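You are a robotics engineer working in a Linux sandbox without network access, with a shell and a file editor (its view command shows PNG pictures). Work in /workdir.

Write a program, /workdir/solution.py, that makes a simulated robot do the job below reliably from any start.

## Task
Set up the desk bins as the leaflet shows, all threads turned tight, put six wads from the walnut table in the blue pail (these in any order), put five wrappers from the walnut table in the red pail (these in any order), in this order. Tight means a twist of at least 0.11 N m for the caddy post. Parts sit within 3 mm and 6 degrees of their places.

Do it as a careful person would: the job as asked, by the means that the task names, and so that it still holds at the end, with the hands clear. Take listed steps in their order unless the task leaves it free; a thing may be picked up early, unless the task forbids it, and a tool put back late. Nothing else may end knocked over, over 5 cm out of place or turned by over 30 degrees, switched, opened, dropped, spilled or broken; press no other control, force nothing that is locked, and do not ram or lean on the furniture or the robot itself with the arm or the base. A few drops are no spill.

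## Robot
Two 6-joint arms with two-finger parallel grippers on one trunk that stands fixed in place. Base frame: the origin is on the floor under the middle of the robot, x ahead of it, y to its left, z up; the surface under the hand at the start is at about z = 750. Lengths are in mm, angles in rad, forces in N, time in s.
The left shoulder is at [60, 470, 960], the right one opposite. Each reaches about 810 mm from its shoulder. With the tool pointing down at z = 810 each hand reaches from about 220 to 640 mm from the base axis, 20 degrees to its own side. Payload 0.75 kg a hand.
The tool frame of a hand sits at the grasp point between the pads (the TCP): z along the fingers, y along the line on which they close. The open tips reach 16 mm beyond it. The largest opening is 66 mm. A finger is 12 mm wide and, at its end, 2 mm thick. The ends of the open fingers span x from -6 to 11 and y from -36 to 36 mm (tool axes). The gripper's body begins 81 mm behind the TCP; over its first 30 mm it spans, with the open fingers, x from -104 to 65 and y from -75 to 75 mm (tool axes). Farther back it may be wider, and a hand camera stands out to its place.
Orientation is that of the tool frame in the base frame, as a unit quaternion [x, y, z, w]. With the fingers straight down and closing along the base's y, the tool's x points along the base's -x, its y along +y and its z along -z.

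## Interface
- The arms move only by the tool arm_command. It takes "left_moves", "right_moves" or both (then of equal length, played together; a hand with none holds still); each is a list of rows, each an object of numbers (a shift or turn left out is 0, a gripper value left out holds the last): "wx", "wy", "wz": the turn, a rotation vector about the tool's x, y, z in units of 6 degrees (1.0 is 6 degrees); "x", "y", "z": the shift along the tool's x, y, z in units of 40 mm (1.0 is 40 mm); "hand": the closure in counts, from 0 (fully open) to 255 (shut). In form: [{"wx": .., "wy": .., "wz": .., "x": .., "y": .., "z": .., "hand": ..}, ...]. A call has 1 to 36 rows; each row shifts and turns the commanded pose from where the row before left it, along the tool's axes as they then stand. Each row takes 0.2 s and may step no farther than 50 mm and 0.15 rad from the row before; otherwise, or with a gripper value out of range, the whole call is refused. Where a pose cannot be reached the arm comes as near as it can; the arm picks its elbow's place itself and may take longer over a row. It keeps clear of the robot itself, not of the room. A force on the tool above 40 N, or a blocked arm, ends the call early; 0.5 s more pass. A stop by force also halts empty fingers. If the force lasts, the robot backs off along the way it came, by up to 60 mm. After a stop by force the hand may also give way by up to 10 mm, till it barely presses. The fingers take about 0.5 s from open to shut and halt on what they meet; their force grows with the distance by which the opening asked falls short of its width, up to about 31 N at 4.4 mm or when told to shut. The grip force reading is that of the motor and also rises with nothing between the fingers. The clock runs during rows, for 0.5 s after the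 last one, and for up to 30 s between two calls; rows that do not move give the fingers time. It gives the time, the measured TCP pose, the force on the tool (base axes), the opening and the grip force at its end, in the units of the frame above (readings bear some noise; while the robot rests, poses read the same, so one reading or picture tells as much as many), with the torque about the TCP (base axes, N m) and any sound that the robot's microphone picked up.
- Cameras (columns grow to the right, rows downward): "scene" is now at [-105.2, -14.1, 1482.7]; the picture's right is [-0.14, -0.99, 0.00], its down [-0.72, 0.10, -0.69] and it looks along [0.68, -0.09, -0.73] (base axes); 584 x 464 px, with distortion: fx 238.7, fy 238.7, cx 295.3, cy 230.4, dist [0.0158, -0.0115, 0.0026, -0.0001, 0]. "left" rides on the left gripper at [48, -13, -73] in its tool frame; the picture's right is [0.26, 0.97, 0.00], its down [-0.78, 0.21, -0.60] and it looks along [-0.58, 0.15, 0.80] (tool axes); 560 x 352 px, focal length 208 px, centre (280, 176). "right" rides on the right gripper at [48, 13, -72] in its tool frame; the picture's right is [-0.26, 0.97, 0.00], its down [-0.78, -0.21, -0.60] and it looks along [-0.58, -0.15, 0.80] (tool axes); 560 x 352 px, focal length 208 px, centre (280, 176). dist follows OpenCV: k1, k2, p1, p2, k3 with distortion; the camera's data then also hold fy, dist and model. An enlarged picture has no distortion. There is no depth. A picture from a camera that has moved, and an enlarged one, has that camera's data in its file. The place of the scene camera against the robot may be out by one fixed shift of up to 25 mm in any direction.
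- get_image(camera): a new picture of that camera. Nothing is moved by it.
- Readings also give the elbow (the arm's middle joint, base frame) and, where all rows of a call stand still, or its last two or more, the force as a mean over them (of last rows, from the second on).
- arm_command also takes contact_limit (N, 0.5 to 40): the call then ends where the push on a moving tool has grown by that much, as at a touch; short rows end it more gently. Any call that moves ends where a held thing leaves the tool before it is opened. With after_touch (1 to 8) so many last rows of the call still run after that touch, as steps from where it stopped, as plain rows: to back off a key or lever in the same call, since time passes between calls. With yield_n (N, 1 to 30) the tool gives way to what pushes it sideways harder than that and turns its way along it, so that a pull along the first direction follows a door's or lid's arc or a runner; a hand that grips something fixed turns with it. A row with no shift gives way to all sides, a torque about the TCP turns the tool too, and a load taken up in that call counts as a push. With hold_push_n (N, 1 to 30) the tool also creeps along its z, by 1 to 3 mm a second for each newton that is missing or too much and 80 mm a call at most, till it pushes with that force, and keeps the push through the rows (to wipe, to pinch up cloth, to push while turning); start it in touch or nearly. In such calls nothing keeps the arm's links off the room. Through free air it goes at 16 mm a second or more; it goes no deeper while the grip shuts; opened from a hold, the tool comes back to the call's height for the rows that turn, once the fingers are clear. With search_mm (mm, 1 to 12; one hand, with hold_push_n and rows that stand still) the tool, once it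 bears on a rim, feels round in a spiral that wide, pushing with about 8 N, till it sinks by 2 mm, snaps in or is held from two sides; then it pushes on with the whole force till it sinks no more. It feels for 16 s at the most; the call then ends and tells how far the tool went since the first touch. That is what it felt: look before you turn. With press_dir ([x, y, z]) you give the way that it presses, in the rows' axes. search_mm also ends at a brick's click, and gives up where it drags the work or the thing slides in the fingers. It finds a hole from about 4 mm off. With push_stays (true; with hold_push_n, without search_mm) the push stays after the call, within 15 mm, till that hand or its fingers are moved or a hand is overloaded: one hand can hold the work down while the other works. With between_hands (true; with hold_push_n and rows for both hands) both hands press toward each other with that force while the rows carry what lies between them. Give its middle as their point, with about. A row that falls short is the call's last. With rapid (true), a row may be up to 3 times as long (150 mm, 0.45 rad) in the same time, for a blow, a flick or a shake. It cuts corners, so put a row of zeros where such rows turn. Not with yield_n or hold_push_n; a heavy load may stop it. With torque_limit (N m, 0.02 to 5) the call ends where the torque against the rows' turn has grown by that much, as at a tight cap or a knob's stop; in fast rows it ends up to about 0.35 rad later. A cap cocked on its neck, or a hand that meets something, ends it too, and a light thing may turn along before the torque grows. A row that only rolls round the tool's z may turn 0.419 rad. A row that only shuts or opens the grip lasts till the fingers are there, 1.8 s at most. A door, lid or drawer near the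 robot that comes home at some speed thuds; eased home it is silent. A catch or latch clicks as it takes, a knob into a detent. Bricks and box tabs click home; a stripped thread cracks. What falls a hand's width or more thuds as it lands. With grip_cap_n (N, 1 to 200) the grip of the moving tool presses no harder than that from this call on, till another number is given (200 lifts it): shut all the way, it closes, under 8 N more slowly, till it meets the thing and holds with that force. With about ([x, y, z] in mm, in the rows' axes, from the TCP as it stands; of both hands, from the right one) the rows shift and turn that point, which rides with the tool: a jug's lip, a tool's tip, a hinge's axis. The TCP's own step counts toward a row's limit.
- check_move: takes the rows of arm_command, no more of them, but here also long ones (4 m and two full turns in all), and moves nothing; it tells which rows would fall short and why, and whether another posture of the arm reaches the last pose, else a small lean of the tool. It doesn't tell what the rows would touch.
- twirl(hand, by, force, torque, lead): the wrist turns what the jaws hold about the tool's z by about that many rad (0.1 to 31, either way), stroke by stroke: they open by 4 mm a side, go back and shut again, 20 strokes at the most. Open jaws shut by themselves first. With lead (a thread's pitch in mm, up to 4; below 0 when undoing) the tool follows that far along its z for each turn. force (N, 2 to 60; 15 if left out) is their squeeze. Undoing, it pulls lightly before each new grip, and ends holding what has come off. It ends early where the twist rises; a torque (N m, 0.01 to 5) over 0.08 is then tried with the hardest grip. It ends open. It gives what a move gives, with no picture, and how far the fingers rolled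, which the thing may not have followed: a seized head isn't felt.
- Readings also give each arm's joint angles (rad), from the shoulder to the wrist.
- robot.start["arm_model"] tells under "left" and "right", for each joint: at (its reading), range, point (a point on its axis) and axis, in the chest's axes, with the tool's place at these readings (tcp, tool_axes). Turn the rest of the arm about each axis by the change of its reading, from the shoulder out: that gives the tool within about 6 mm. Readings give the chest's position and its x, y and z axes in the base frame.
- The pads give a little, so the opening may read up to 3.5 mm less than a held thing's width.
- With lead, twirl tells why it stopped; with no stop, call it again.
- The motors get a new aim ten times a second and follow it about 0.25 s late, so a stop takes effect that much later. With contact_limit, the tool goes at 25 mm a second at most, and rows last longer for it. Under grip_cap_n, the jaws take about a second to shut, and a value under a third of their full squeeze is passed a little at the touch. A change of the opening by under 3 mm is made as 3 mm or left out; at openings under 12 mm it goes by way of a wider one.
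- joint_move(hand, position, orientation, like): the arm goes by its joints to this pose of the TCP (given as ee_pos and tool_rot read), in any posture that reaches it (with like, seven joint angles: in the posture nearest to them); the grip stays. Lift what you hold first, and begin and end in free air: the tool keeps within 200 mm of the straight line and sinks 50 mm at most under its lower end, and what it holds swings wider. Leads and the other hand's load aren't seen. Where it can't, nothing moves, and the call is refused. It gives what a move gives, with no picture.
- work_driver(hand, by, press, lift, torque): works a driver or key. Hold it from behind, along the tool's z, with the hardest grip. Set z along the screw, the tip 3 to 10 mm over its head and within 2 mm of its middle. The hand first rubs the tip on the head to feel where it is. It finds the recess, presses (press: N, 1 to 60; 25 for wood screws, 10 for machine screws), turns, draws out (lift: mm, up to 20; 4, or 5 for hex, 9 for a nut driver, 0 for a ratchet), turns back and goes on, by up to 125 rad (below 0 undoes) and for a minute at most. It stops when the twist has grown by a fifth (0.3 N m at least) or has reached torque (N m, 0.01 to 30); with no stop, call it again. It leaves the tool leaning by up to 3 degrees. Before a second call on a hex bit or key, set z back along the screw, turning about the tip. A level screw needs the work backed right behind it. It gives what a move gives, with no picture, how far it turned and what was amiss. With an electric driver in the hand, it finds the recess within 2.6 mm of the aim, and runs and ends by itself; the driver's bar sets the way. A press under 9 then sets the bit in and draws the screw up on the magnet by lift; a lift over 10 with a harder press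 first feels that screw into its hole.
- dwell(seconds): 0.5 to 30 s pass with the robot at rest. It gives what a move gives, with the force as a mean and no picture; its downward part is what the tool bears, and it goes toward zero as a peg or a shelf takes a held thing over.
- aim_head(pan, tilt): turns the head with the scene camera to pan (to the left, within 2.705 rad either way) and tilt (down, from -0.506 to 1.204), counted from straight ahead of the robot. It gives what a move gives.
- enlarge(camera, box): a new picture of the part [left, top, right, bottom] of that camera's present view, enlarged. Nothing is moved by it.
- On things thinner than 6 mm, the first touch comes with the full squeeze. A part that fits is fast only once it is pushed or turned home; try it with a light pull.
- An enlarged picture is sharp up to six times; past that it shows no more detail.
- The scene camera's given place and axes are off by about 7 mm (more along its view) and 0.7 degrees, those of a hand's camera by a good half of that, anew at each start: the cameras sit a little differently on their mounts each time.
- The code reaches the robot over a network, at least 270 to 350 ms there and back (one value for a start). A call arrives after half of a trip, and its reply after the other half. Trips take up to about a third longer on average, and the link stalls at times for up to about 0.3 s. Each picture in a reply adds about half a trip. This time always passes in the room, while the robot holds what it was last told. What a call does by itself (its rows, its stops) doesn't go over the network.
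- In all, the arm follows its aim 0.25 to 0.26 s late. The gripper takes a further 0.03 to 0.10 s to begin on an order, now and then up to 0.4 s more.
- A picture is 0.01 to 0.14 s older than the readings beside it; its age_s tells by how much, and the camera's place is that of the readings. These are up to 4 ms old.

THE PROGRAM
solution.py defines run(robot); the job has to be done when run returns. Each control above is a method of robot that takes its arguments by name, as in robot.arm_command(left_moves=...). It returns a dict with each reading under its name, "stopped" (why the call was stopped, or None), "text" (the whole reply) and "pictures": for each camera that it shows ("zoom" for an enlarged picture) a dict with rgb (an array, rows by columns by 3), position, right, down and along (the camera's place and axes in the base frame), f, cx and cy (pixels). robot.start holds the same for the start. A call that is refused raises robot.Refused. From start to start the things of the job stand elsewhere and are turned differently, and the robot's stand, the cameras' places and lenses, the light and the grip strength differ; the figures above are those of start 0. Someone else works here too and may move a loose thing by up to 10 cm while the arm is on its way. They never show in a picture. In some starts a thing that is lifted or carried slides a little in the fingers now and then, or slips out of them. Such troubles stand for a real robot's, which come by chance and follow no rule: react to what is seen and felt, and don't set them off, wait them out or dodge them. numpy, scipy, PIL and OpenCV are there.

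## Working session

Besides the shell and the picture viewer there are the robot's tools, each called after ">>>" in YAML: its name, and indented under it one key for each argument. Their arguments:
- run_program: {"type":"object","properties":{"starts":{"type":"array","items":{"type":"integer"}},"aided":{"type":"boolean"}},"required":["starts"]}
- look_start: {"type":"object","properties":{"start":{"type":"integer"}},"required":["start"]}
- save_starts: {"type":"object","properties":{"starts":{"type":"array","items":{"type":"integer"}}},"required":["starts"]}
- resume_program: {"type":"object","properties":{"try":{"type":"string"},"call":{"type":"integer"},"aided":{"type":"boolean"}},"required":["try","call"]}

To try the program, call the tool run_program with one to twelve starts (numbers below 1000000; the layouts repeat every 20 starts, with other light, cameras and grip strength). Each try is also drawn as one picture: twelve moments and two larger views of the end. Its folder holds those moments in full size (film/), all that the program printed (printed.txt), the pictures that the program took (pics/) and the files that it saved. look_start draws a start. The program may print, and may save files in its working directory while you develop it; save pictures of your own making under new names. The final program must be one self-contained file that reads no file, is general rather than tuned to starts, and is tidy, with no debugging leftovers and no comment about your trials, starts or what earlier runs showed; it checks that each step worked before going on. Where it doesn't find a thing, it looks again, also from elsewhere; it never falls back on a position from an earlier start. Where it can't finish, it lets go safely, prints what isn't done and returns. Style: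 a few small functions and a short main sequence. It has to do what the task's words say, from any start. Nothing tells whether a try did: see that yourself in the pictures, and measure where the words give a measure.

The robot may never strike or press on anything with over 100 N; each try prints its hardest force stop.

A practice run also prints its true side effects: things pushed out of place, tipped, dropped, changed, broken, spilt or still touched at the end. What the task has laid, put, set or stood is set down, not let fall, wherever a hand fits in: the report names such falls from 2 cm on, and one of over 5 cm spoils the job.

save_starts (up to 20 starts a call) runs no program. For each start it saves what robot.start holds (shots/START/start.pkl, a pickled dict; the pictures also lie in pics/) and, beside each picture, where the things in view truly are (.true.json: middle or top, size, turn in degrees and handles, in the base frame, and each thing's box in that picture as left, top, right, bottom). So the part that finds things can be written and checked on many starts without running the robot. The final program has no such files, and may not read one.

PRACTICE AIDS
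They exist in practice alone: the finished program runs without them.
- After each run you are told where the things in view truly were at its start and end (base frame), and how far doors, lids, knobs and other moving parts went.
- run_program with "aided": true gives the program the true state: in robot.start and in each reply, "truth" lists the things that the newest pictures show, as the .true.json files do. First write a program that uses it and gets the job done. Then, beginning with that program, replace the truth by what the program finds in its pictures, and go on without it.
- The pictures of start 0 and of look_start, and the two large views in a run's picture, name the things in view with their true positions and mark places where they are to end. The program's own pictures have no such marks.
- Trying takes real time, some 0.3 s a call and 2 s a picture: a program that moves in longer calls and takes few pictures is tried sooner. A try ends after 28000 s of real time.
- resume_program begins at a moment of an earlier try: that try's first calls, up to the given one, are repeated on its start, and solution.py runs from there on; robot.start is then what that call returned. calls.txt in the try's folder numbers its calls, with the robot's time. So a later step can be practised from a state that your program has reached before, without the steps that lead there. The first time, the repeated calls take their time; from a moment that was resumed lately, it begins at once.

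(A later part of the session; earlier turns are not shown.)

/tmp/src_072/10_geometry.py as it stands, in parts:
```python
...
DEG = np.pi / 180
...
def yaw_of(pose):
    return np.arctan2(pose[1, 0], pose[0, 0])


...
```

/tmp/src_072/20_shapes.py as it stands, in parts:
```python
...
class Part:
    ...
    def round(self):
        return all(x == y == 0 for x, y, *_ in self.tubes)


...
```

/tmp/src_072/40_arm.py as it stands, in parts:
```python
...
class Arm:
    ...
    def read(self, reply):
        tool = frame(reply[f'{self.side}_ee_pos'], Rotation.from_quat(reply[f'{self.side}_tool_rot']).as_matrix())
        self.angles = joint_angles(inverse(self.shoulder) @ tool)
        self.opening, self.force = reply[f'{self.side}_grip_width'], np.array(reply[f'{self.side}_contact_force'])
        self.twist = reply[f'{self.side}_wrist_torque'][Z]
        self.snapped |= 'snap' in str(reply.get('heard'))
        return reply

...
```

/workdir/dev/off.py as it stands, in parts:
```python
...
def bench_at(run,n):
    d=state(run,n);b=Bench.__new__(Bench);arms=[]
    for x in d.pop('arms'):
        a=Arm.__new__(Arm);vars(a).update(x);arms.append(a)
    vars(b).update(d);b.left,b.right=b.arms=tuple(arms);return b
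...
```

```bash
cd /workdir && cat src/90_main.py dev/whole.py dev/off.py dev/tr.sh dev/pic.py dev/rs.sh; cat runs/072_start96/printed.txt | tail -40
```

```text
# ---------------------------------------------------------------- the job

TRIES = 12


def recover(bench):
    """Feels what the hands still hold, takes them aside and looks at the table anew.

    A part that has failed twice in the same grip is set down, to be taken afresh; so is a ring at once, as it tips in the fingers.
    """
    for arm in bench.arms:
        if arm.load and arm.grip(0) < grips_of(arm.load).widths[0]:
            arm.load = None
        if arm.load not in (None, CADDY, *bench.mounted):
            travel(bench, arm, arm.home)
    look_round(bench)
    for arm in bench.arms:
        if arm.load not in (None, CADDY, *bench.mounted) and not arm.load.sunk and (bench.failures % 3 == 2 or arm.load in RINGS):
            put_aside(bench, arm)


def attempt(bench, step, *arguments):
    for bench.failures in range(TRIES):
        try:
            if bench.failures and bench.map:
                recover(bench)
            return step(bench, *arguments)
        except (Trouble, bench.robot.Refused) as trouble:
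            last = trouble
    raise Trouble(last)


def withdraw(bench):
    """Sets down what the hands still hold and takes them clear."""
    for arm in bench.arms:
        with contextlib.suppress(Trouble, bench.robot.Refused):
            if arm.load is CADDY or arm.load in bench.mounted:
                release(bench, arm, grips_of(arm.load).opening)
            elif arm.load:
                put_aside(bench, arm)
    with contextlib.suppress(Trouble, bench.robot.Refused):
        park(bench)


STEPS = (('find the things', get_ready),
         ('calibrate the arms', calibrate_arms, 4, 60),
         ('bring the caddy within reach', fetch_caddy, 1),
         ('calibrate the arms finely', calibrate_arms, 9, 40),
         ('screw the post tight', screw_post),
         ('set the caddy straight', fetch_caddy, 2),
         ('snap the knob on', mount, KNOB, snap_knob),
         ('put the blue pail in', mount, BLUE_PAIL, stand_pail),
         ('put the red pail in', mount, RED_PAIL, stand_pail),
         ('turn the owls to the front', owls_to_front, 2.5 * DEG),
         ('lay the yellow ring on', mount, YELLOW_RING, lay_ring),
         ('snap the yellow ring home', press_ring, YELLOW_RING),
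         ('lay the green ring on', mount, GREEN_RING, lay_ring),
         ('snap the green ring home', press_ring, GREEN_RING),
         ('check the owls', owls_to_front, 3.5 * DEG),
         ('put the red sign in', mount, RED_SIGN, slot_sign),
         ('put the blue sign in', mount, BLUE_SIGN, slot_sign),
         ('check the owls again', owls_to_front, 4 * DEG),
         *((f'put wad {k + 1} in the blue pail', bin_piece, 'wad', BLUE_PAIL) for k in range(6)),
         ('check for stray wads', bin_strays, 'wad', BLUE_PAIL),
         *((f'put wrapper {k + 1} in the red pail', bin_piece, 'wrapper', RED_PAIL) for k in range(5)),
         ('check for stray wrappers', bin_strays, 'wrapper', RED_PAIL))


def run(robot):
    bench = Bench(robot)
    for number, (_, step, *arguments) in enumerate(STEPS):
        try:
            attempt(bench, step, *arguments)
        except Trouble as trouble:
            print(f'Stopped, as {trouble}. Not done:', '; '.join(name for name, *_ in STEPS[number:]))
            break
    withdraw(bench)
def run(robot):
  try:
    b=begin(robot);steps(b,FIRST);park(b);b.look(apply(b.poses[CADDY],b.shape(CADDY).corners));say('DONE')
  except SystemExit: pass
FIRST=0
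exec(open('/workdir/dev/mksight.py').read().split("if __name__")[0])
np.set_printoptions(precision=2)
def state(run,n): return Up(open(f'runs/{run}/state{n}.pkl','rb')).load()
def refit_inputs(run,n,P=None):
    V,guess,a,k=pickle.load(open(f'runs/{run}/fit{n:04d}.pkl','rb'));P=P or pics(run);views=[]
    for pose,f,c,h in V:
        j=max((q for q in P if q<=n and abs(P[q]['f']-f)<1e-6 and abs(P[q]['cx']-.5-c[0])<1e-6));v=View(P[j],pose);v.hidden=cv2.imdecode(h,0);views.append(v)
    return views,guess,a,k
def bench_at(run,n):
    d=state(run,n);b=Bench.__new__(Bench);arms=[]
    for x in d.pop('arms'):
        a=Arm.__new__(Arm);vars(a).update(x);arms.append(a)
    vars(b).update(d);b.left,b.right=b.arms=tuple(arms);return b
def hand_view(arm,pic,opening=66):
    arm.opening=opening;arm.angles=joint_angles(inverse(arm.shoulder)@camera_pose(pic)@inverse(arm.given_mount))
    return arm.hide(View(pic,arm.pose@nudged(arm.mount,arm.error[11:])))
def overview_at(run,n,b,P=None):
    P=P or pics(run);return View(stitch([P[n],P[n+1],P[n+2]]),b.wide['pose'])
#!/bin/bash
# tr.sh RUN FROM TO [brief]
awk -F'[][]' -v a=$2 -v b=$3 '$2>=a && $2<=b' /workdir/runs/$1/trace.txt | grep -v "> examine\|= close_in\|= shift_to\|> release\|\]    joint" | if [ -n "$4" ]; then grep -v "settle" | awk '!/arm_c/ || /stopped|out of|sound|click/'; else cat; fi | sed 's/ \+/ /g; s/; the commanded pose.*//' | cut -c1-${W:-210}
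#!/usr/bin/env python3
# pic.py RUN:CALL ... [cols]  -> /tmp/m.png of the enlarged pictures (or fit overlays with f prefix) of these calls
import sys,glob,cv2,numpy as np,os
ims=[];cols=3;W=int(os.environ.get('W',480))
for a in sys.argv[1:]:
    if ':' not in a: cols=int(a);continue
    run,cs=a.split(':')
    for c in cs.split(','):
        if c[0]=='f':
            L=[cv2.imread(f) for f in sorted(glob.glob(f'/workdir/runs/{run}/fit{int(c[1:]):04d}_*.jpg'))]
        else:
            calls=[int(l.split()[0]) for l in open(f'/workdir/runs/{run}/calls.txt') if 'enlarge' in l]
            P=sorted(glob.glob(f'/workdir/runs/{run}/pics/*_zoom.png'),key=lambda f:int(os.path.basename(f).split('_')[0]))
            calls=calls[len(calls)-len(P):]
            L=[(255*(cv2.imread(P[calls.index(int(c))])/255.)**.75).astype(np.uint8)]
        for im in L:
            im=cv2.resize(im,(W,int(W*im.shape[0]/im.shape[1])),interpolation=cv2.INTER_AREA);cv2.putText(im,c,(4,16),0,.55,(0,255,0),2);ims.append(im)
h=max(i.shape[0] for i in ims);cols=min(cols,len(ims));M=np.zeros((-(-len(ims)//cols)*h,cols*W,3),np.uint8)
for k,i in enumerate(ims): M[k//cols*h:k//cols*h+i.shape[0],k%cols*W:k%cols*W+W]=i
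if os.path.exists('/tmp/m.png'): os.remove('/tmp/m.png')
cv2.imwrite('/tmp/m.png',M)
#!/bin/bash
# rs.sh RUN STATE FIRST [LAST]
sed "s/^FIRST=0/FIRST=$3/; s/steps(b,FIRST)/steps(b,FIRST,${4:-99})/" dev/whole.py > /tmp/x.py; python3 dev/build.py /tmp/x.py runs/$1/state$2.pkl
[75] trouble fetch_caddy 1 : the wrapper has slipped out of the fingers
[97] trouble fetch_caddy 1 : the wrapper has slipped out of the fingers
[780] trouble bin_piece wad blue pail : the wad is no longer where it was
[816] trouble bin_strays wad blue pail : the wad is no longer where it was
[892] trouble bin_piece wrapper red pail : the wrapper has slipped out of the fingers
[913] trouble bin_piece wrapper red pail : the fingers missed the wrapper
[931] trouble bin_piece wrapper red pail : the fingers missed the wrapper
[994] trouble bin_piece wrapper red pail : no further wrapper is to be had
[1036] trouble bin_piece wrapper red pail : no further wrapper is to be had
[1078] trouble bin_piece wrapper red pail : no further wrapper is to be had
[1120] trouble bin_piece wrapper red pail : no further wrapper is to be had
[1162] trouble bin_piece wrapper red pail : no further wrapper is to be had
[1204] trouble bin_piece wrapper red pail : no further wrapper is to be had
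[1246] trouble bin_piece wrapper red pail : no further wrapper is to be had
[1288] trouble bin_piece wrapper red pail : no further wrapper is to be had
[1330] trouble bin_piece wrapper red pail : no further wrapper is to be had
[1372] trouble bin_piece wrapper red pail : no further wrapper is to be had
[1414] trouble bin_piece wrapper red pail : no further wrapper is to be had
[1456] trouble bin_piece wrapper red pail : no further wrapper is to be had
[1456] FAILED attempt Trouble(Trouble('no further wrapper is to be had'))
```

```bash
cd /workdir && W=170 dev/tr.sh 072_start96 860 995 b | head -90; cat > /tmp/a.py <<'E'
exec(open('/workdir/dev/off.py').read())
for n in (892,913,931,994,1036):
    b=bench_at('072_start96',n)
    print(n,[(p.name,np.round(q[:3,3]),round(yaw_of(q)/DEG)) for p,q in b.poses.items() if p.name in('wad','wrapper','caddy')], [np.round(d[:2,3]) for d in b.decoys])
E
python3 /tmp/a.py
```

```text
[863] checkpoint put wrapper 2 in the red pail 863
[863] STEP put wrapper 3 in the red pail
[863] > close_in right wrapper . <[ 0. 0. 18.5] y0.0 t0.0>
[865] = examine right wrapper -> True 0.1s
[866] trim [0.13, 0.38] obs [0.27, -0.15]
[869] weigh [0.13, 0.38] -> [0.02, -0.46]
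[872] > put_in_pail right red pail
[872] > way_into right red pail 47.40
[872] = way_into right red pail 47.40 -> (a(18, 6),<[354.1 -80.3 882. ] y-127.0 t0.0>,.) 0.4s
[875] fit caddy <[340.5 -0.4 750. ] y-90.2 t0.0> d [-0. -0.1 0. 0. -0. 0.1] share 0.62 TRUE [338, 2, 765] y-90 t0
[879] checkpoint put wrapper 3 in the red pail 879
[879] STEP put wrapper 4 in the red pail
[879] > close_in left wrapper . <[-5. 0. 18.5] y170.0 t0.0>
[883] = examine left wrapper -> True 0.1s
[884] trim [0.0, 0.0] obs [0.49, 0.62]
[888] weigh [0.0, 0.0] -> [-0.54, -0.23]
[890] arm_c l n=1 {'grip_cap_n': 20} p=[488.7 331.5 766.1] F=[-1.1 0.3 -0.7] w=26.1 T=0.03 t=1578.0 stopped in row 1 (left hand): the held thing left the tool
[892] ! close_in the wrapper has slipped out of the fingers
[892] ## trouble bin_piece wrapper red pail : the wrapper has slipped out of the fingers
[892] checkpoint trouble 892
[892] > recover
[898] fit caddy <[340.5 -0.2 750. ] y-90.3 t0.0> d [ 0. 0.2 0. 0. -0. -0. ] share 0.65 TRUE [338, 2, 765] y-90 t0
[898] > close_in left wrapper . <[ 0. 0. 18.5] y-20.0 t0.0>
[901] = examine left wrapper -> False 0.1s
[901] > close_in left wrapper . <[-5. 0. 18.5] y-150.0 t0.0>
[903] = examine left wrapper -> True 0.1s
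[904] trim [0.0, 0.0] obs [0.72, -0.03]
[908] weigh [0.0, 0.0] -> [-0.17, 0.08]
[910] weigh [-0.17, 0.08] -> [-0.37, -0.03]
[913] ! close_in the fingers missed the wrapper
[913] ## trouble bin_piece wrapper red pail : the fingers missed the wrapper
[913] checkpoint trouble 913
[913] > recover
[919] fit caddy <[340.5 -0.2 750. ] y-90.3 t0.0> d [-0. -0. 0. 0. -0. -0.] share 0.63 TRUE [338, 2, 765] y-90 t0
[919] > close_in left wrapper . <[-5. 0. 18.5] y-170.0 t0.0>
[921] = examine left wrapper -> True 0.1s
[922] trim [0.0, 0.0] obs [0.73, -0.01]
[926] weigh [0.0, 0.0] -> [-0.22, -0.06]
[928] weigh [-0.22, -0.06] -> [-0.18, -0.03]
[931] ! close_in the fingers missed the wrapper
[931] ## trouble bin_piece wrapper red pail : the fingers missed the wrapper
[931] checkpoint trouble 931
[931] > recover
[937] fit caddy <[340.5 -0.2 750. ] y-90.3 t0.0> d [ 0.1 0. 0. 0. -0. 0. ] share 0.63 TRUE [338, 2, 765] y-90 t0
[937] > close_in left wrapper . <[ 0. 0. 18.5] y0.0 t0.0>
[939] = examine left wrapper -> False 0.0s
[939] > close_in left wrapper . <[ 0. 0. 18.5] y20.0 t0.0>
[941] = examine left wrapper -> True 0.0s
[942] trim [0.0, 0.0] obs [0.45, 0.3]
[945] weigh [0.0, 0.0] -> [-0.07, 0.49]
[948] > put_in_pail left red pail
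[948] > way_into left red pail 45.70
[948] = way_into left red pail 45.70 -> (a(18, 6),<[354.2 -80.3 882. ] y-77.4 t16.0>,.) 0.5s
[952] fit caddy <[340.2 -0.5 750. ] y-90.2 t0.0> d [-0.3 -0.3 0. 0. -0. 0.1] share 0.82 TRUE [338, 2, 765] y-90 t0
[956] checkpoint put wrapper 4 in the red pail 956
[956] STEP put wrapper 5 in the red pail
[956] > seek wrapper red pail a(9, 4, 4)
[962] fit caddy <[340.5 -0.1 750. ] y-90.3 t0.0> d [ 0.3 0.4 0. 0. 0. -0.1] share 0.62 TRUE [338, 2, 765] y-90 t0
[962] > look_down_on <[520. 0. 750.] y0.0 t0.0>
[964] > look_down_on <[340. 290. 750.] y0.0 t0.0>
[966] > look_down_on <[ 340. -290. 750.] y0.0 t0.0>
[970] > look_down_on <[600. 280. 750.] y0.0 t0.0>
[974] > look_down_on <[ 600. -280. 750.] y0.0 t0.0>
[978] > look_down_on <[360. 540. 750.] y0.0 t0.0>
[982] > look_down_on <[ 360. -540. 750.] y0.0 t0.0>
[986] > look_down_on <[620. 540. 750.] y0.0 t0.0>
[990] > look_down_on <[ 620. -540. 750.] y0.0 t0.0>
[994] = seek wrapper red pail a(9, 4, 4) -> False 33.4s
[994] ## trouble bin_piece wrapper red pail : no further wrapper is to be had
[994] checkpoint trouble 994
[994] > recover
892 [('caddy', array([341.,  -0., 750.]), -90), ('wrapper', array([550., 364., 750.]), 46)] [array([404., 295.]), array([468.,   9.])]
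913 [('caddy', array([341.,  -0., 750.]), -90), ('wrapper', array([532., 354., 750.]), 139), ('wrapper', array([563., 376., 750.]), 103), ('wrapper', array([491., 374., 751.]), -96)] [array([404., 295.]), array([468.,   9.])]
931 [('caddy', array([340.,  -0., 750.]), -90), ('wrapper', array([550., 364., 750.]), 49), ('wrapper', array([500., 301., 750.]), -169)] [array([404., 295.]), array([468.,   9.])]
994 [('caddy', array([341.,  -0., 750.]), -90), ('wrapper', array([702., 104., 750.]), 79)] [array([404., 295.]), array([468.,   9.])]
1036 [('caddy', array([340.,  -0., 750.]), -90), ('wrapper', array([702., 105., 750.]), 80)] [array([404., 295.]), array([468.,   9.])]
```

```bash
cd /workdir && cat src/40_arm.py src/60_routes.py
```

```text
# ---------------------------------------------------------------- the arms

UPPER_ARM, FOREARM, HAND = 305.9, 300.0, 199.7
JOINT_AXES = (Z, Y, Y, Z, Y, Z)
LOWEST = np.array([-2.2, -1.2, 0.36, -2.4, 0.25, -3.04])
HIGHEST = np.array([2.2, 1.39, 2.6, 2.4, 2.10, 3.04])
DOWN = spin(Y, np.pi)
STICTION = np.array([0.16, 0.7, 0.4, 0.16, 0.22, 0.18]) * DEG  # how far each joint trails its command
STIFFNESS = np.array([61, 252, 240, 47, 135, 30]) * 1000  # N mm/rad
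SWAY = np.outer([-2.2, 2, -1.8, 1.6, -1.4, 1.2, -1, 0.8, -0.6, 0.4, 0], STICTION * [1, 1, -1, 1, 1, 1])
ERROR_SPREAD = np.r_[np.array([0.7, 0.7, 0.9, 2.5, 2.5, 3.5]) * DEG,  # offsets of the joints
                     12, 12, 10, 0.5 * DEG, 0.5 * DEG,  # place of the shoulder
                     0.4, 0.4, 0.8, 0.2 * DEG, 0.2 * DEG, 0.2 * DEG]  # place of the camera
FINGER = np.array([(16, -3.5, 8, 0, 2), (-20, -14, 16, 3, 18), (-47, -26, 26, 5, 28), (-80, -26, 26, 5, 28)])  # z, xs, ys
HAND_BOXES = (((-20, 35), (-75, 75), (-115, -79)), ((35, 65), (-38, 38), (-105, -72)),
              ((-104, -20), (-38, 38), (-160, -105)), ((-38, 38), (-38, 38), (-200, -115)))


def joint_frames(angles):
    """The frames of the six joints and of the tool, seen from the shoulder."""
    frames, pose = [], np.eye(4)
    for k, (axis, length) in enumerate(zip(JOINT_AXES, (0, UPPER_ARM, FOREARM, 0, 0, HAND))):
        frames.append(pose @ spin(axis, angles[..., k]))
        pose = frames[-1] @ slide(z=length)
    return frames + [pose]


def joint_angles(tool, least_bend=0.0):
    """The angles that give the tool this pose, seen from the shoulder; a stretched arm where it is too far."""
    x, y, z = np.moveaxis(tool[..., :3, 3] - HAND * tool[..., :3, 2], -1, 0)
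    bend = np.arccos(np.clip((x * x + y * y + z * z - UPPER_ARM ** 2 - FOREARM ** 2) / (2 * UPPER_ARM * FOREARM), -1, 1))
    swing, bend = np.arctan2(y, x), np.maximum(bend, least_bend)
    lift = np.arctan2(np.hypot(x, y), z) - np.arctan2(FOREARM * np.sin(bend), UPPER_ARM + FOREARM * np.cos(bend))
    wrist = spin(Y, -lift - bend) @ spin(Z, -swing) @ tool
    return np.stack([swing, lift, bend, np.arctan2(wrist[..., 1, 2], wrist[..., 0, 2]),
                     np.arccos(np.clip(wrist[..., 2, 2], -1, 1)), np.arctan2(wrist[..., 2, 1], -wrist[..., 2, 0])], -1)


def droop(angles):
    """How far the arm's weight pulls each joint from its command."""
    outreach = np.linalg.norm(joint_frames(angles)[-1][..., :2, 3], axis=-1)
    return (np.array([0, 0.1, 0.35, 0, 0, 0]) + np.multiply.outer(outreach, [0, 0.0019, 0, 0, 0, 0])) * DEG


def leeway(angles):
    """How far the joints are from the nearest end of their ranges."""
    return np.minimum(angles - LOWEST, HIGHEST - angles).min(-1)


def paced(aims, speed):
    """Joint angles along a path through the aims, for each row of at most so many mm."""
    aims = np.vstack([np.linspace(a, b, 2 + int(abs(b - a).max() / 0.02))[:-1] for a, b in zip(aims, aims[1:])] + [aims[-1]])
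    poses = joint_frames(aims)[-1]
    steps = change_between(poses[:-1], poses[1:])
    spent = np.cumsum(np.maximum(np.linalg.norm(steps[:, :3], axis=1) / speed, np.linalg.norm(steps[:, 3:], axis=1) / 0.14))
    marks = np.linspace(0, spent[-1], 2 + int(spent[-1]))[1:]
    return np.stack([np.interp(marks, np.r_[0, spent], column) for column in aims.T], 1)


def finger_points(opening, side, depths=(16, 9, 2, -6, -14, -23, -34, -47, -63, -80)):
    sections = np.stack([np.interp(np.negative(depths), -FINGER[:, 0], column) for column in FINGER.T], 1)
    points = np.vstack([block((left, (left + right) / 2, right), (inner, outer), (z,)) for z, left, right, inner, outer in sections])
    return (points + [0, opening / 2, 0]) * [1, side, 1]


def finger_edges(view, opening, pose):
    """The outline of the fingertips in the hand's camera; pose is that of the tool, taken about the camera."""
    lines = (((13.9, 13.7, -11), (8.85, 2.8, 14.2), 12), ((6.6, 0, 16), (-2, 0, 16), 6), ((-1.8, 0.07, 14.2), (-13.9, 3.4, -20), 12))
    for (start, end, count), side in itertools.product(lines, (1, -1)):
        points = (np.linspace(start, end, count) + [0, opening / 2, 0]) * [1, side, 1] - view.pose[:3, 3]
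        along = unit(np.gradient(view.project(apply(pose, points)), axis=0))
        yield 'any', points, along @ [[0, 1], [-1, 0]]


def camera_pose(picture):
    return frame(picture['position'], np.stack([picture['right'], picture['down'], picture['along']], 1))


def zoom(robot, camera, wide, pixels, margin=8):
    """An enlarged picture that holds these pixels of the camera's wide view."""
    size = np.array(wide.rgb.shape[1::-1], float)
    pixels = np.clip(pixels + 0.5, 0, size)
    extent = size * np.clip(((np.ptp(pixels, axis=0) + 2 * margin) / size).max(), 0.07, 1)
    corner = np.clip((pixels.min(0) + pixels.max(0) - extent) / 2, 0, size - extent)
    return robot.enlarge(camera=camera, box=[*map(float, corner), *map(float, corner + extent)])['pictures']['zoom']


class Arm:
    """Moves an arm to true poses, making up for its calibrated errors and for the friction in its joints."""

    def __init__(self, robot, side):
        self.robot, self.side, self.sign = robot, side, 1 if side == 'left' else -1
        self.shoulder = slide(60, 470 * self.sign, 960)
        self.given_mount = frame((48.1, -12.7 * self.sign, -72.7), np.transpose(
            [[0.256 * self.sign, 0.9666, 0], [-0.7755, 0.2054 * self.sign, -0.597], [-0.5772, 0.1528 * self.sign, 0.8022]]))
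        self.mount = self.given_mount
        self.wide = View(robot.start['pictures'][side], self.mount)
        self.error, self.sightings = np.zeros(len(ERROR_SPREAD)), []
        self.home = joint_angles(slide(220, 50 * self.sign, 120) @ DOWN)
        self.load, self.load_pose = None, None  # the part in the hand and its pose in the tool's frame
        self.snapped = False
        self.read(robot.start)
        self.aim, self.trim = self.angles - droop(self.angles), np.zeros(6)  # the command, and what it needs beyond the droop

    def read(self, reply):
        tool = frame(reply[f'{self.side}_ee_pos'], Rotation.from_quat(reply[f'{self.side}_tool_rot']).as_matrix())
        self.angles = joint_angles(inverse(self.shoulder) @ tool)
        self.opening, self.force = reply[f'{self.side}_grip_width'], np.array(reply[f'{self.side}_contact_force'])
        self.twist = reply[f'{self.side}_wrist_torque'][Z]
        self.snapped |= 'snap' in str(reply.get('heard'))
        return reply

    def true_frames(self, angles, error=None):
        error = self.error if error is None else error
        base = nudged(self.shoulder, np.r_[error[6:11], 0])
        return [base @ pose for pose in joint_frames(angles + error[:6])]

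    def angles_for(self, pose, least_bend=0.0):
        base = nudged(self.shoulder, np.r_[self.error[6:11], 0])
        return joint_angles(inverse(base) @ pose, least_bend) - self.error[:6]

    def bearing(self, pose):
        return np.arctan2(pose[..., 1, 3] - self.shoulder[1, 3], pose[..., 0, 3] - self.shoulder[0, 3])

    @property
    def pose(self):
        return self.true_frames(self.angles)[-1]

    def command(self, rows, **options):
        reply = self.read(self.robot.arm_command(**{f'{self.side}_moves': rows}, **options))
        if reply['stopped'] or 'out of reach' in reply['text']:
            self.aim = self.angles - droop(self.angles) + self.trim
        if self.load and 'left the tool' in str(reply['stopped']):
            name, self.load = self.load.name, None
            self.back_out(min(self.opening + 16, 66))
            raise Trouble(f'the {name} has slipped out of the fingers')
        return reply

    def send(self, aims, **options):
        """Runs the command through these joint angles, one to a row; gives why it was stopped, or None."""
        poses = joint_frames(np.vstack([self.aim, aims]))[-1]
        steps = change_between(np.eye(4), inverse(poses[:-1]) @ poses[1:]) / np.repeat([40, 6 * DEG], 3)
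        rows = [dict(zip(('x', 'y', 'z', 'wx', 'wy', 'wz'), map(float, step))) for step in steps]
        for first in range(0, len(rows), 36):
            reply = self.command(rows[first:first + 36], **options)
            if reply['stopped'] or 'out of reach' in reply['text']:
                return reply['stopped'] or 'out of reach'
        self.aim = aims[-1]
        return None

    def give(self, force):
        """How far the joints give under this force on the tool."""
        *joints, tool = self.true_frames(self.angles)
        levers = [np.cross(joint[:3, axis], tool[:3, 3] - joint[:3, 3]) for joint, axis in zip(joints, JOINT_AXES)]
        return np.array(levers) @ force / STIFFNESS

    def weigh(self):
        """Takes the trim of the two joints that bear the arm from the force reading."""
        self.trim[1:3] = (self.aim + self.give(self.force) + droop(self.angles) - self.angles)[1:3]

    def follow(self, path, speed=40, push=0.0, **options):
        """Moves through a list of joint angles at so many mm a row; the command leads each joint by its friction."""
        path = np.vstack([self.angles, path])
        lead = self.trim - droop(path[1:]) + STICTION * np.tanh(np.diff(path, axis=0) / (0.1 * DEG)) - self.give([0, 0, push])
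        aims = np.vstack([self.aim, np.stack([path[:-1] + lead, path[1:] + lead], 1).reshape(-1, 6)])
        return self.send(paced(aims, speed), **options)

    def line(self, start, end):
        """The joint angles along the straight line between two poses, or as near to it as the arm reaches."""
        change = change_between(start, end)
        count = 2 + int(max(np.linalg.norm(change[:3]) / 20, np.linalg.norm(change[3:]) / 0.15))
        return self.angles_for(np.array([nudged(start, change * share) for share in np.linspace(0, 1, count)]), LOWEST[2] - 0.06)

    def go(self, pose, speed=15, **options):
        return self.follow(self.line(self.pose, pose)[1:], speed, **options)

    def settle(self, pose, tolerance=0.9, tries=3):
        """Corrects the command until the tool has come to this pose; a fading sway frees the joints from their friction."""
        goal = self.angles_for(pose, LOWEST[2] - 0.06)
        for _ in range(tries):
            off = change_between(self.pose, pose)
            if max(*abs(off[:3] / [1, 1, 2]), 100 * np.linalg.norm(off[3:])) < tolerance or self.send(goal - droop(goal) + self.trim + SWAY):
                break
            self.trim = self.trim + 0.7 * (goal - self.angles)

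    def insist(self, pose):
        """Leads the command on by what the tool lacks of this pose on the level, as when friction holds its load back."""
        for _ in range(4):
            off = change_between(self.pose, pose) * [1, 1, 0, 0, 0, 1]
            if np.linalg.norm(off[:2]) > 2.5 or abs(off[5]) > 1.5 * DEG:
                self.send(paced([self.aim, self.aim + self.angles_for(nudged(self.pose, off)) - self.angles], 12))

    def roll(self, angle, step, **options):
        """Turns the last joint alone to this angle, by so much a row."""
        aims = np.linspace(self.aim, np.r_[self.aim[:5], angle], 2 + int(abs(angle - self.aim[5]) / step))
        return self.send(np.vstack([aims[1:], aims[-1]]), **options)

    def relax(self):
        """Takes the command back to where the tool is, so that it presses on nothing; the last joint keeps its aim."""
        self.weigh()
        self.send(paced(np.array([self.aim, np.r_[(self.angles - droop(self.angles) + self.trim)[:5], self.aim[5]]]), 20))

    def grip(self, opening, **options):
        """Opens the fingers that far; 0 shuts them on what lies between."""
        if opening == 0 or abs(opening - self.opening) > 2:
            self.command([{'hand': float(np.interp(opening, (0, 19, 35, 50, 66), (255, 180, 120, 60, 0)))}], **options)
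        return self.opening

    def back_out(self, opening):
        self.grip(opening)
        self.go(self.pose @ slide(z=-45))

    def rest_at(self, angles):
        """Ends a move with a joint move, after which the commanded pose is known again."""
        tool = self.shoulder @ joint_frames(angles)[-1]
        with contextlib.suppress(self.robot.Refused):
            self.read(self.robot.joint_move(hand=self.side, position=tool[:3, 3].tolist(),
                                            orientation=Rotation.from_matrix(tool[:3, :3]).as_quat().tolist()))
            self.aim, self.trim = angles, np.zeros(6)

    def hide(self, view, whole_arm=False):
        """Marks where the fingers, or all of the arm, stand in a view."""
        for side in (1, -1):
            fingers = finger_points(self.opening - 1.6, side, (16, -20, -48)) * [1.1, 1.04, 1.03]
            view.cover(apply(self.pose, fingers), view.hidden)
        if whole_arm:
            frames = self.true_frames(self.angles)
            for pose, box in [(frames[-1], box) for box in HAND_BOXES] + [(frames[2], ((-42, 42), (-42, 42), (0, FOREARM + 40)))]:
                view.cover(apply(pose, block(*box)), view.hidden)
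        return view

    def look(self, points):
        """An enlarged view of these points from the hand's camera."""
        picture = zoom(self.robot, self.side, self.wide, self.wide.project(apply(inverse(self.pose), points)))
        self.angles = joint_angles(inverse(self.shoulder) @ camera_pose(picture) @ inverse(self.given_mount))
        return self.hide(View(picture, self.pose @ nudged(self.mount, self.error[11:])))

    def find_fingers(self):
        """Finds where the camera sits on the hand, from its pictures of the fingertips."""
        sights = []
        for opening in (36, 50, 66):
            self.grip(opening)
            picture = zoom(self.robot, self.side, self.wide, self.wide.project(block((-15, 20), (-46, 46), (-5, 16))))
            sights.append((View(picture, self.given_mount), self.opening))
        self.mount = fit_mount(sights, self.given_mount)

    def calibrate(self):
        """Fits the arm's errors to all sightings: joint angles, a landmark's pose in the camera and its true pose."""
        angles, seen, true = map(np.array, zip(*self.sightings))

        def misses(scaled):
            error = scaled * ERROR_SPREAD
            off = change_between(true, self.true_frames(angles, error)[-1] @ nudged(self.mount, error[11:]) @ seen)
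            return np.r_[(off / [0.6, 0.6, 0.8, 0.3 * DEG, 0.3 * DEG, 0.15 * DEG]).ravel(), scaled]

        self.error = least_squares(misses, self.error / ERROR_SPREAD, loss='soft_l1', f_scale=1.5).x * ERROR_SPREAD


def fit_mount(sights, mount):
    guess = slide(*mount[:3, 3])
    shifts = block(*[np.arange(-11, 11.1)] * 3)
    scores = 0
    for view, opening in sights:
        for _, points, normals in finger_edges(view, opening, guess):
            pixels = view.project(apply(guess, points[::2]) + shifts[:, None])
            step = sample(view.rgb, pixels + 4 * normals[::2]) - sample(view.rgb, pixels - 4 * normals[::2])
            scores = scores + np.minimum(np.linalg.norm(step, axis=2), 25).sum(1)
    found, share = fit(sights, slide(*shifts[scores.argmax()]) @ guess, np.repeat([3, 0.15 * DEG], 3), (1.5, 1, 0.6), finger_edges)
    return guess @ inverse(found) @ mount


# ---------------------------------------------------------------- keeping clear

PLATFORM_X, PLATFORM_TOP = 210.0, 835.0


def box_points(*spans):
    points = block(*(np.linspace(a, b, 2 + int((b - a) / 25)) for a, b in spans))
    return points[((points == points.min(0)) | (points == points.max(0))).any(1)]


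HAND_POINTS = np.vstack([box_points(*box) for box in HAND_BOXES])


class Room:
    """The table, the robot's platform, the leaflet and the things on the table."""

    def __init__(self, poses, leaflet):
        tubes = [(*apply(pose, [x, y, 0])[:2], middle, half, pose[2, 3] + bottom, pose[2, 3] + top)
                 for part, pose in poses.items() for x, y, middle, half, bottom, top in part.tubes]
        for a, b in zip(leaflet, np.roll(leaflet, 1, 0)):
            tubes += [(x + 12, y, 0, 15, TABLE, TABLE + 330) for x, y in np.linspace(a, b, 2 + int(np.linalg.norm(b - a) / 18))[1:]]
        self.tubes = np.array(tubes, np.float32)

    def gaps(self, points, enough=40, table=TABLE):
        """The distance of each point from the nearest thing, as far as it is below enough."""
        x, y, z = np.moveaxis(points.astype(np.float32), -1, 0)
        platform = np.maximum(0.9 * (x - PLATFORM_X) + 0.4 * (z - TABLE), z - PLATFORM_TOP)
        gaps = np.minimum(np.minimum(z - table, platform), enough)
        least, most = points.min((0, 1), initial=1e4), points.max((0, 1), initial=-1e4)
        for middle_x, middle_y, middle, half, bottom, top in self.tubes:
            span = middle + half + enough
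            if not (least[0] - span < middle_x < most[0] + span and least[1] - span < middle_y < most[1] + span):
                continue
            near = (abs(x - middle_x) < span) & (abs(y - middle_y) < span) & (z < top + enough)
            beside = abs(np.hypot(x[near] - middle_x, y[near] - middle_y) - middle) - half
            above = np.maximum(z[near] - top, bottom - z[near])
            gap = np.hypot(np.maximum(beside, 0), np.maximum(above, 0)) + np.minimum(np.maximum(beside, above), 0)
            gaps[near] = np.minimum(gaps[near], gap)
        return gaps

    def clearance(self, arm, angles, opening, load=None, enough=40):
        """For each row of joint angles, how near the hand, the forearm and the load's points come to anything."""
        frames = arm.true_frames(np.reshape(angles, (-1, 6)))
        tip = np.vstack([finger_points(opening, 1), finger_points(opening, -1), np.empty((0, 3)) if load is None else load])
        forearm = apply(frames[2], block((0,), (0,), np.linspace(120, FOREARM, 5)))
        return np.min([self.gaps(apply(frames[-1], tip), enough, TABLE - 10).min(1),
                       self.gaps(apply(frames[-1], HAND_POINTS), enough + 4).min(1) - 4,
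                       self.gaps(forearm, enough + 50).min(1) - 50], 0)


def load_points(arm):
    if arm.load is None:
        return None
    corners = arm.load.corners
    return apply(arm.load_pose, corners[::1 + len(corners) // 80])


def way_out(arm, pose, height, outreach):
    """Joint angles that lead from a pose straight up to this height, and then in to this distance from the shoulder."""
    top, outward = slide(z=max(height - pose[2, 3], 0)) @ pose, (pose - arm.shoulder)[:2, 3]
    inner = slide(*outward * min(outreach / np.linalg.norm(outward) - 1, 0)) @ top
    return np.vstack([arm.line(pose, top), arm.line(top, inner)])


def route(room, arm, goal, margin):
    """The lowest way up, over and down to the goal's joint angles that keeps clear, else the clearest."""
    start, end = arm.pose, arm.true_frames(goal)[-1]
    if np.linalg.norm((start - end)[:3, 3]) < 25 and abs(goal - arm.angles).max() < 0.25:
        return [goal]
    at_ends = room.clearance(arm, [arm.angles, goal], arm.opening, load_points(arm), margin)
    options = []
    for height, outreach in itertools.product(min(start[2, 3], end[2, 3]) + np.arange(0, 360, 20), (np.inf, 560)):
        up, down = way_out(arm, start, height, outreach), way_out(arm, end, height, outreach)[::-1]
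        over = np.linspace(up[-1], down[0], 2 + int(abs(down[0] - up[-1]).max() / 0.05))
        path = np.vstack([up, over, down])
        needed = np.repeat([0.7 * at_ends[0] - 1, margin - 1, 0.7 * at_ends[1] - 1], [len(up), len(over), len(down)])
        gaps = room.clearance(arm, path, arm.opening, load_points(arm), margin)
        if leeway(path).min() > -0.15 and abs(path[:, 5]).max() < HIGHEST[5] + 0.08:
            if (gaps >= needed).all():
                return path
            options.append(((gaps - np.minimum(needed, 8)).min(), path))
    spare, path = max(options, key=lambda option: option[0], default=(-99, None))
    if spare < -4:
        raise Trouble(f'the {arm.side} arm has no clear way')
    return path


def travel(bench, arm, goal, *onward, margin=22):
    """Takes the hand, and what it holds, to these joint angles, and straight on through any further ones."""
    if onward or abs(goal - arm.angles).max() > 0.02:
        stopped = arm.follow([*route(bench.room(), arm, goal, margin), *onward], 30 if arm.load in LOOSE else 42)
        if stopped:
            raise Trouble(f'the {arm.side} arm was stopped: {stopped}')


def park(bench, but=None):
    """Takes the empty hands out of the scene camera's sight."""
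    for arm in bench.arms:
        if arm is not but and not arm.load and abs(arm.home - arm.angles).max() > 0.05:
            travel(bench, arm, arm.home)
            arm.rest_at(arm.home)


def look_round(bench):
    park(bench)
    bench.survey()


# ---------------------------------------------------------------- calibrating the arms

def views_onto(bench, arm, place, most_slant, ranges, margin):
    """Joint angles, drawn at random, that show this place to the hand's camera."""
    bearing, slant, roll, away = bench.chance.uniform(
        (-np.pi, 0, -np.pi, ranges[0]), (np.pi, most_slant, np.pi, ranges[1]), (2500, 4)).T
    tools = (place @ spin(Z, bearing) @ spin(Y, slant) @ slide(z=away) @ DOWN @ spin(Z, roll)
             @ spin(Y, 20 * DEG) @ slide(*-arm.mount[:3, 3]))
    angles = arm.angles_for(tools)
    good = (leeway(angles) > 0.1) & (abs(angles[:, 3]) < 1.3) & (tools[:, 2, 2] < -0.5) & (tools[:, 1, 3] * arm.sign > -200)
    angles = angles[good][:300]
    return angles[bench.room().clearance(arm, angles, 66, enough=margin + 1) > margin]


def viewpoints(bench, arm, count, margin):
    """Joint angles that show the caddy to the hand's camera, as unlike each other and the earlier ones as may be."""
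    angles = views_onto(bench, arm, bench.poses[CADDY], 58 * DEG, (190, 380), margin)
    chosen = [sighting[0] for sighting in arm.sightings] or [arm.home]
    for _ in range(min(count, len(angles))):
        unlike = np.linalg.norm((angles[:, None] - chosen) * [1.5, 1.5, 1.5, 1.2, 1.2, 0.5], axis=2).min(1)
        chosen.append(angles[unlike.argmax()])
    return sorted(chosen[max(len(arm.sightings), 1):], key=lambda angles: angles[5])


def sight_caddy(bench, arm):
    """Finds the caddy in the hand's camera, and refits the arm's errors so that it lies where the scene camera saw it."""
    caddy, rough = bench.poses[CADDY], len(arm.sightings) < 3
    view = arm.look(apply(caddy, block((-150, 150), (-74, 74), (0, 30)) * (1.35 if rough else 1.05)))
    guess = search(view, CADDY, [caddy @ spin(Z, turn * DEG) for turn in (-6, 0, 6)], 70)[1] if rough else caddy
    pose, share = fit([(view, CADDY)], guess, FREE, (14, 8, 4, 2, 1.2, 1.2) if rough else (6, 4, 2, 1.2, 1.2))
    if share > 0.6 and distance(pose, caddy) < (25 if arm.sightings else 50):
        arm.sightings.append((arm.angles, inverse(view.pose) @ pose, caddy))
        arm.calibrate()


def calibrate(bench, arm, sightings, margin):
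    """Shows the caddy to the hand's camera till the arm has so many sightings of it."""
    for _ in range(5):
        if len(arm.sightings) >= sightings:
            return
        caddy, before = bench.poses[CADDY], (list(arm.sightings), arm.error)
        for angles in viewpoints(bench, arm, sightings + 1 - len(arm.sightings), margin):
            travel(bench, arm, angles, margin=margin - 10)
            sight_caddy(bench, arm)
        look_round(bench)
        if distance(bench.poses[CADDY], caddy) > 3:  # someone has moved it meanwhile
            arm.sightings, arm.error = before
    raise Trouble(f"the {arm.side} hand's camera does not find the caddy")


def get_ready(bench):
    for arm in bench.arms:
        start = arm.pose
        arm.follow(np.vstack([arm.line(start, slide(z=max(1040 - start[2, 3], 0)) @ start), arm.home]))
        arm.rest_at(arm.home)
    bench.aim_head()
    seen = bench.find_caddy(bench.overview(), FREE)
    bench.place_caddy(seen)
    bench.wide.pose = bench.poses[CADDY] @ inverse(seen) @ bench.wide.pose
    bench.survey()
    for arm in bench.arms:
        arm.find_fingers()


def calibrate_arms(bench, sightings, margin):
    """Calibrates both arms; what they then share of an offset is the scene camera's, and is taken out of all that is known."""
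    for arm in bench.arms:
        calibrate(bench, arm, sightings, margin)
    offset = (bench.left.error[6:8] + bench.right.error[6:8]) / 2
    back = slide(*-offset)
    bench.wide.pose, bench.leaflet = back @ bench.wide.pose, bench.leaflet - offset
    bench.poses = {part: back @ pose for part, pose in bench.poses.items()}
    for arm in bench.arms:
        arm.error[6:8] -= offset
        arm.sightings = [(angles, seen, back @ true) for angles, seen, true in arm.sightings]
```

```bash
cd /workdir && W=170 dev/tr.sh 072_start96 30 130 b | head -70; cat > /tmp/a.py <<'E'
exec(open('/workdir/dev/off.py').read())
b=bench_at('072_start96',994)
print(b.leaflet)
print({p.name:np.round(q[:3,3]) for p,q in b.poses.items()})
E
python3 /tmp/a.py; grep -n enlarge runs/072_start96/calls.txt | awk '$1+0>955 && $1+0<966' | head; ls runs/072_start96 | grep -v "^fit\|^state" | head -20
```

```text
[30] fit caddy <[584.5 -19.1 751.9] y-92.9 t0.7> d [-0.1 2.2 1.9 0.3 0.7 -0.7] share 0.86 TRUE [578, -4, 765] y-92 t0
[32] fit caddy <[588.5 -18.8 750.2] y-92.4 t0.6> d [ 0.3 -0.3 0.2 -0.2 -0.5 -0.2] share 0.88 TRUE [578, -4, 765] y-92 t0
[34] fit caddy <[588.3 -17.5 749. ] y-92.1 t0.2> d [ 0.2 1. -1. 0.1 -0.1 0. ] share 0.98 TRUE [578, -4, 765] y-92 t0
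[36] fit caddy <[587.5 -17.7 749.6] y-92.2 t0.2> d [-0.6 0.9 -0.4 0. 0.2 -0. ] share 0.96 TRUE [578, -4, 765] y-92 t0
[42] fit caddy <[588.2 -18.5 750. ] y-92.2 t0.0> d [-0. 0. -0. -0. -0. 0.] share 0.90 TRUE [578, -4, 765] y-92 t0
[42] > calibrate right 4 60
[44] fit caddy <[585.3 23.6 756.4] y-96.2 t4.1> d [ 1.8 -3.9 6.4 -1.3 3.9 2. ] share 0.34 TRUE [578, -4, 765] y-92 t0
[46] fit caddy <[573.5 1.9 747. ] y-95.0 t4.0> d [ 2.2 -3.3 -3. 4. -0.1 3.1] share 0.96 TRUE [578, -4, 765] y-92 t0
[48] fit caddy <[591.5 -20.3 750.5] y-92.5 t0.6> d [-1.1 -1.9 0.5 -0.1 -0.6 -0.3] share 0.94 TRUE [578, -4, 765] y-92 t0
[50] fit caddy <[587.6 -19.7 748.3] y-92.0 t0.2> d [ 3. 0.7 -1.7 -0. -0.1 0.2] share 0.89 TRUE [578, -4, 765] y-92 t0
[52] fit caddy <[588.2 -18.9 750.3] y-92.2 t0.3> d [ 0. -0.4 0.3 0.1 0.3 -0.1] share 0.99 TRUE [578, -4, 765] y-92 t0
[58] fit caddy <[588.2 -18.5 750. ] y-92.2 t0.0> d [ 0. 0. -0. -0. -0. -0.] share 0.91 TRUE [578, -4, 765] y-92 t0
[58] checkpoint calibrate the arms 58
[58] STEP bring the caddy within reach
[62] fit caddy <[582. -6.8 750. ] y-92.2 t0.0> d [ 0. -0. -0. -0. -0. 0.] share 0.90 TRUE [578, -4, 765] y-92 t0
[62] > clear_lane
[62] > shift_to wrapper a(42, 2) .
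[62] > close_in right wrapper . <[-5. 0. 18.5] y170.0 t0.0>
[64] = examine right wrapper -> True 0.1s
[65] trim [0.0, 0.0] obs [0.76, -0.06]
[69] weigh [0.0, 0.0] -> [0.38, 0.35]
[72] > set_down right <[ 436. -487. 750.] y123.7 t0.0>
[73] arm_c r n=19 p=[251.4 19.7 799.3] F=[-0.2 -1.3 -3.8] w=6.1 T=-0.02 t=117.6 stopped in row 2 (right hand): the held thing left the tool
[75] ! set_down the wrapper has slipped out of the fingers
[75] ! shift_to the wrapper has slipped out of the fingers
[75] ! clear_lane the wrapper has slipped out of the fingers
[75] ## trouble fetch_caddy 1 : the wrapper has slipped out of the fingers
[75] checkpoint trouble 75
[75] > recover
[81] fit caddy <[582. -6.8 750. ] y-92.2 t0.0> d [ 0. -0. -0. -0. -0. -0.] share 0.91 TRUE [578, -4, 765] y-92 t0
[85] fit caddy <[582. -6.8 750. ] y-92.2 t0.0> d [-0. 0. -0. 0. -0. 0.] share 0.91 TRUE [578, -4, 765] y-92 t0
[85] > clear_lane
[85] > shift_to wrapper a(43, 2) .
[85] > close_in right wrapper . <[ 5. 0. 18.5] y-170.0 t0.0>
[88] = examine right wrapper -> True 0.1s
[89] trim [0.0, 0.0] obs [0.5, 0.02]
[91] weigh [0.0, 0.0] -> [-0.28, -0.34]
[94] > set_down right <[ 499. -361. 750.] y-151.6 t0.0>
[95] arm_c r n=33 p=[ 442. -152.9 867.2] F=[ 2.6 2.4 -0.3] w=0.0 T=-0.02 t=156.7 stopped in row 18 (right hand): the held thing left the tool
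[97] ! set_down the wrapper has slipped out of the fingers
[97] ! shift_to the wrapper has slipped out of the fingers
[97] ! clear_lane the wrapper has slipped out of the fingers
[97] ## trouble fetch_caddy 1 : the wrapper has slipped out of the fingers
[97] checkpoint trouble 97
[97] > recover
[103] fit caddy <[582. -6.8 750. ] y-92.2 t0.0> d [ 0. 0. -0. -0. -0. -0.] share 0.90 TRUE [578, -4, 765] y-92 t0
[107] fit caddy <[582. -6.8 750. ] y-92.2 t0.0> d [-0. -0. -0. -0. -0. -0.] share 0.91 TRUE [578, -4, 765] y-92 t0
[107] > clear_lane
[107] > shift_to wad a(97, 2) .
[107] > close_in left wad . <[ 0. 0. 18.9] y-165.0 t10.0>
[109] = examine left wad -> True 0.1s
[110] trim [0.0, 0.0] obs [0.72, -0.46]
[114] weigh [0.0, 0.0] -> [0.0, -0.27]
[117] > set_down left <[352. 395. 750.] y-113.4 t0.0>
[119] weigh [0.0, -0.27] -> [0.56, 0.49]
[122] > shift_to wad a(81, 2) .
[122] > close_in left wad . <[ 5. 0. 19.6] y-165.0 t10.0>
[124] = examine left wad -> True 0.1s
[127] trim [0.03, -0.34] obs [0.12, -0.24]
[[ 921.63   11.24]
 [ 878.5   149.  ]
 [ 865.    149.  ]
 [ 852.33  148.55]
 [ 725.5   141.5 ]
 [ 722.5   138.5 ]
 [ 722.5   120.5 ]
 [ 743.5  -280.  ]
 [ 745.   -286.  ]
 [ 746.5  -289.  ]
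 [ 749.5  -293.5 ]
 [ 751.   -295.  ]
 [ 755.5  -298.  ]
 [ 761.5  -301.  ]
 [ 811.83 -313.45]
 [ 813.13 -313.76]
 [ 871.   -325.  ]
 [ 877.   -325.  ]
 [ 878.5  -323.5 ]]
{'rack': array([ 340., -355.,  750.]), 'caddy': array([341.,  -0., 750.]), 'knob': array([355.,  -0., 906.]), 'blue sign': array([281.,  80., 758.]), 'blue pail': array([355.,  80., 758.]), 'yellow ring': array([355.,  80., 866.]), 'post': array([355.,  -0., 766.]), 'green ring': array([354., -80., 866.]), 'red sign': array([280., -80., 758.]), 'red pail': array([354., -80., 758.]), 'wrapper': array([702., 104., 750.])}
959:959 1699.4 s enlarge
960:960 1700.0 s enlarge
961:961 1700.5 s enlarge
962:962 1701.2 s enlarge
964:964 1711.6 s enlarge
calls.txt
film
film.png
pics
printed.txt
solution.py
trace.txt
```

```bash
cd /workdir && W=560 dev/pic.py 072_start96:959,960,961,964 2; head -c 1500 runs/072_start96/calls.txt | head -30; ls shots | head -30
```

```text
1 3.3 s arm_command
2 4.4 s joint_move
3 7.5 s arm_command
4 8.6 s joint_move
5 9.9 s aim_head
6 10.3 s get_image
7 10.9 s enlarge
8 11.4 s enlarge
9 11.9 s enlarge
10 12.6 s enlarge
11 13.3 s enlarge
12 13.8 s enlarge
13 14.4 s enlarge
14 15.0 s enlarge
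15 18.0 s arm_command
16 18.5 s enlarge
17 20.0 s arm_command
18 20.3 s enlarge
19 21.8 s arm_command
20 22.1 s enlarge
21 23.7 s arm_command
22 24.1 s enlarge
23 25.5 s arm_command
24 25.9 s enlarge
25 27.4 s arm_command
26 27.8 s enlarge
27 32.4 s arm_command
28 32.8 s enlarge
29 35.6 s arm_command
30 36.0 s enlarge
0
1
10
11
12
13
14
15
16
17
18
19
2
3
4
5
6
7
8
9
```

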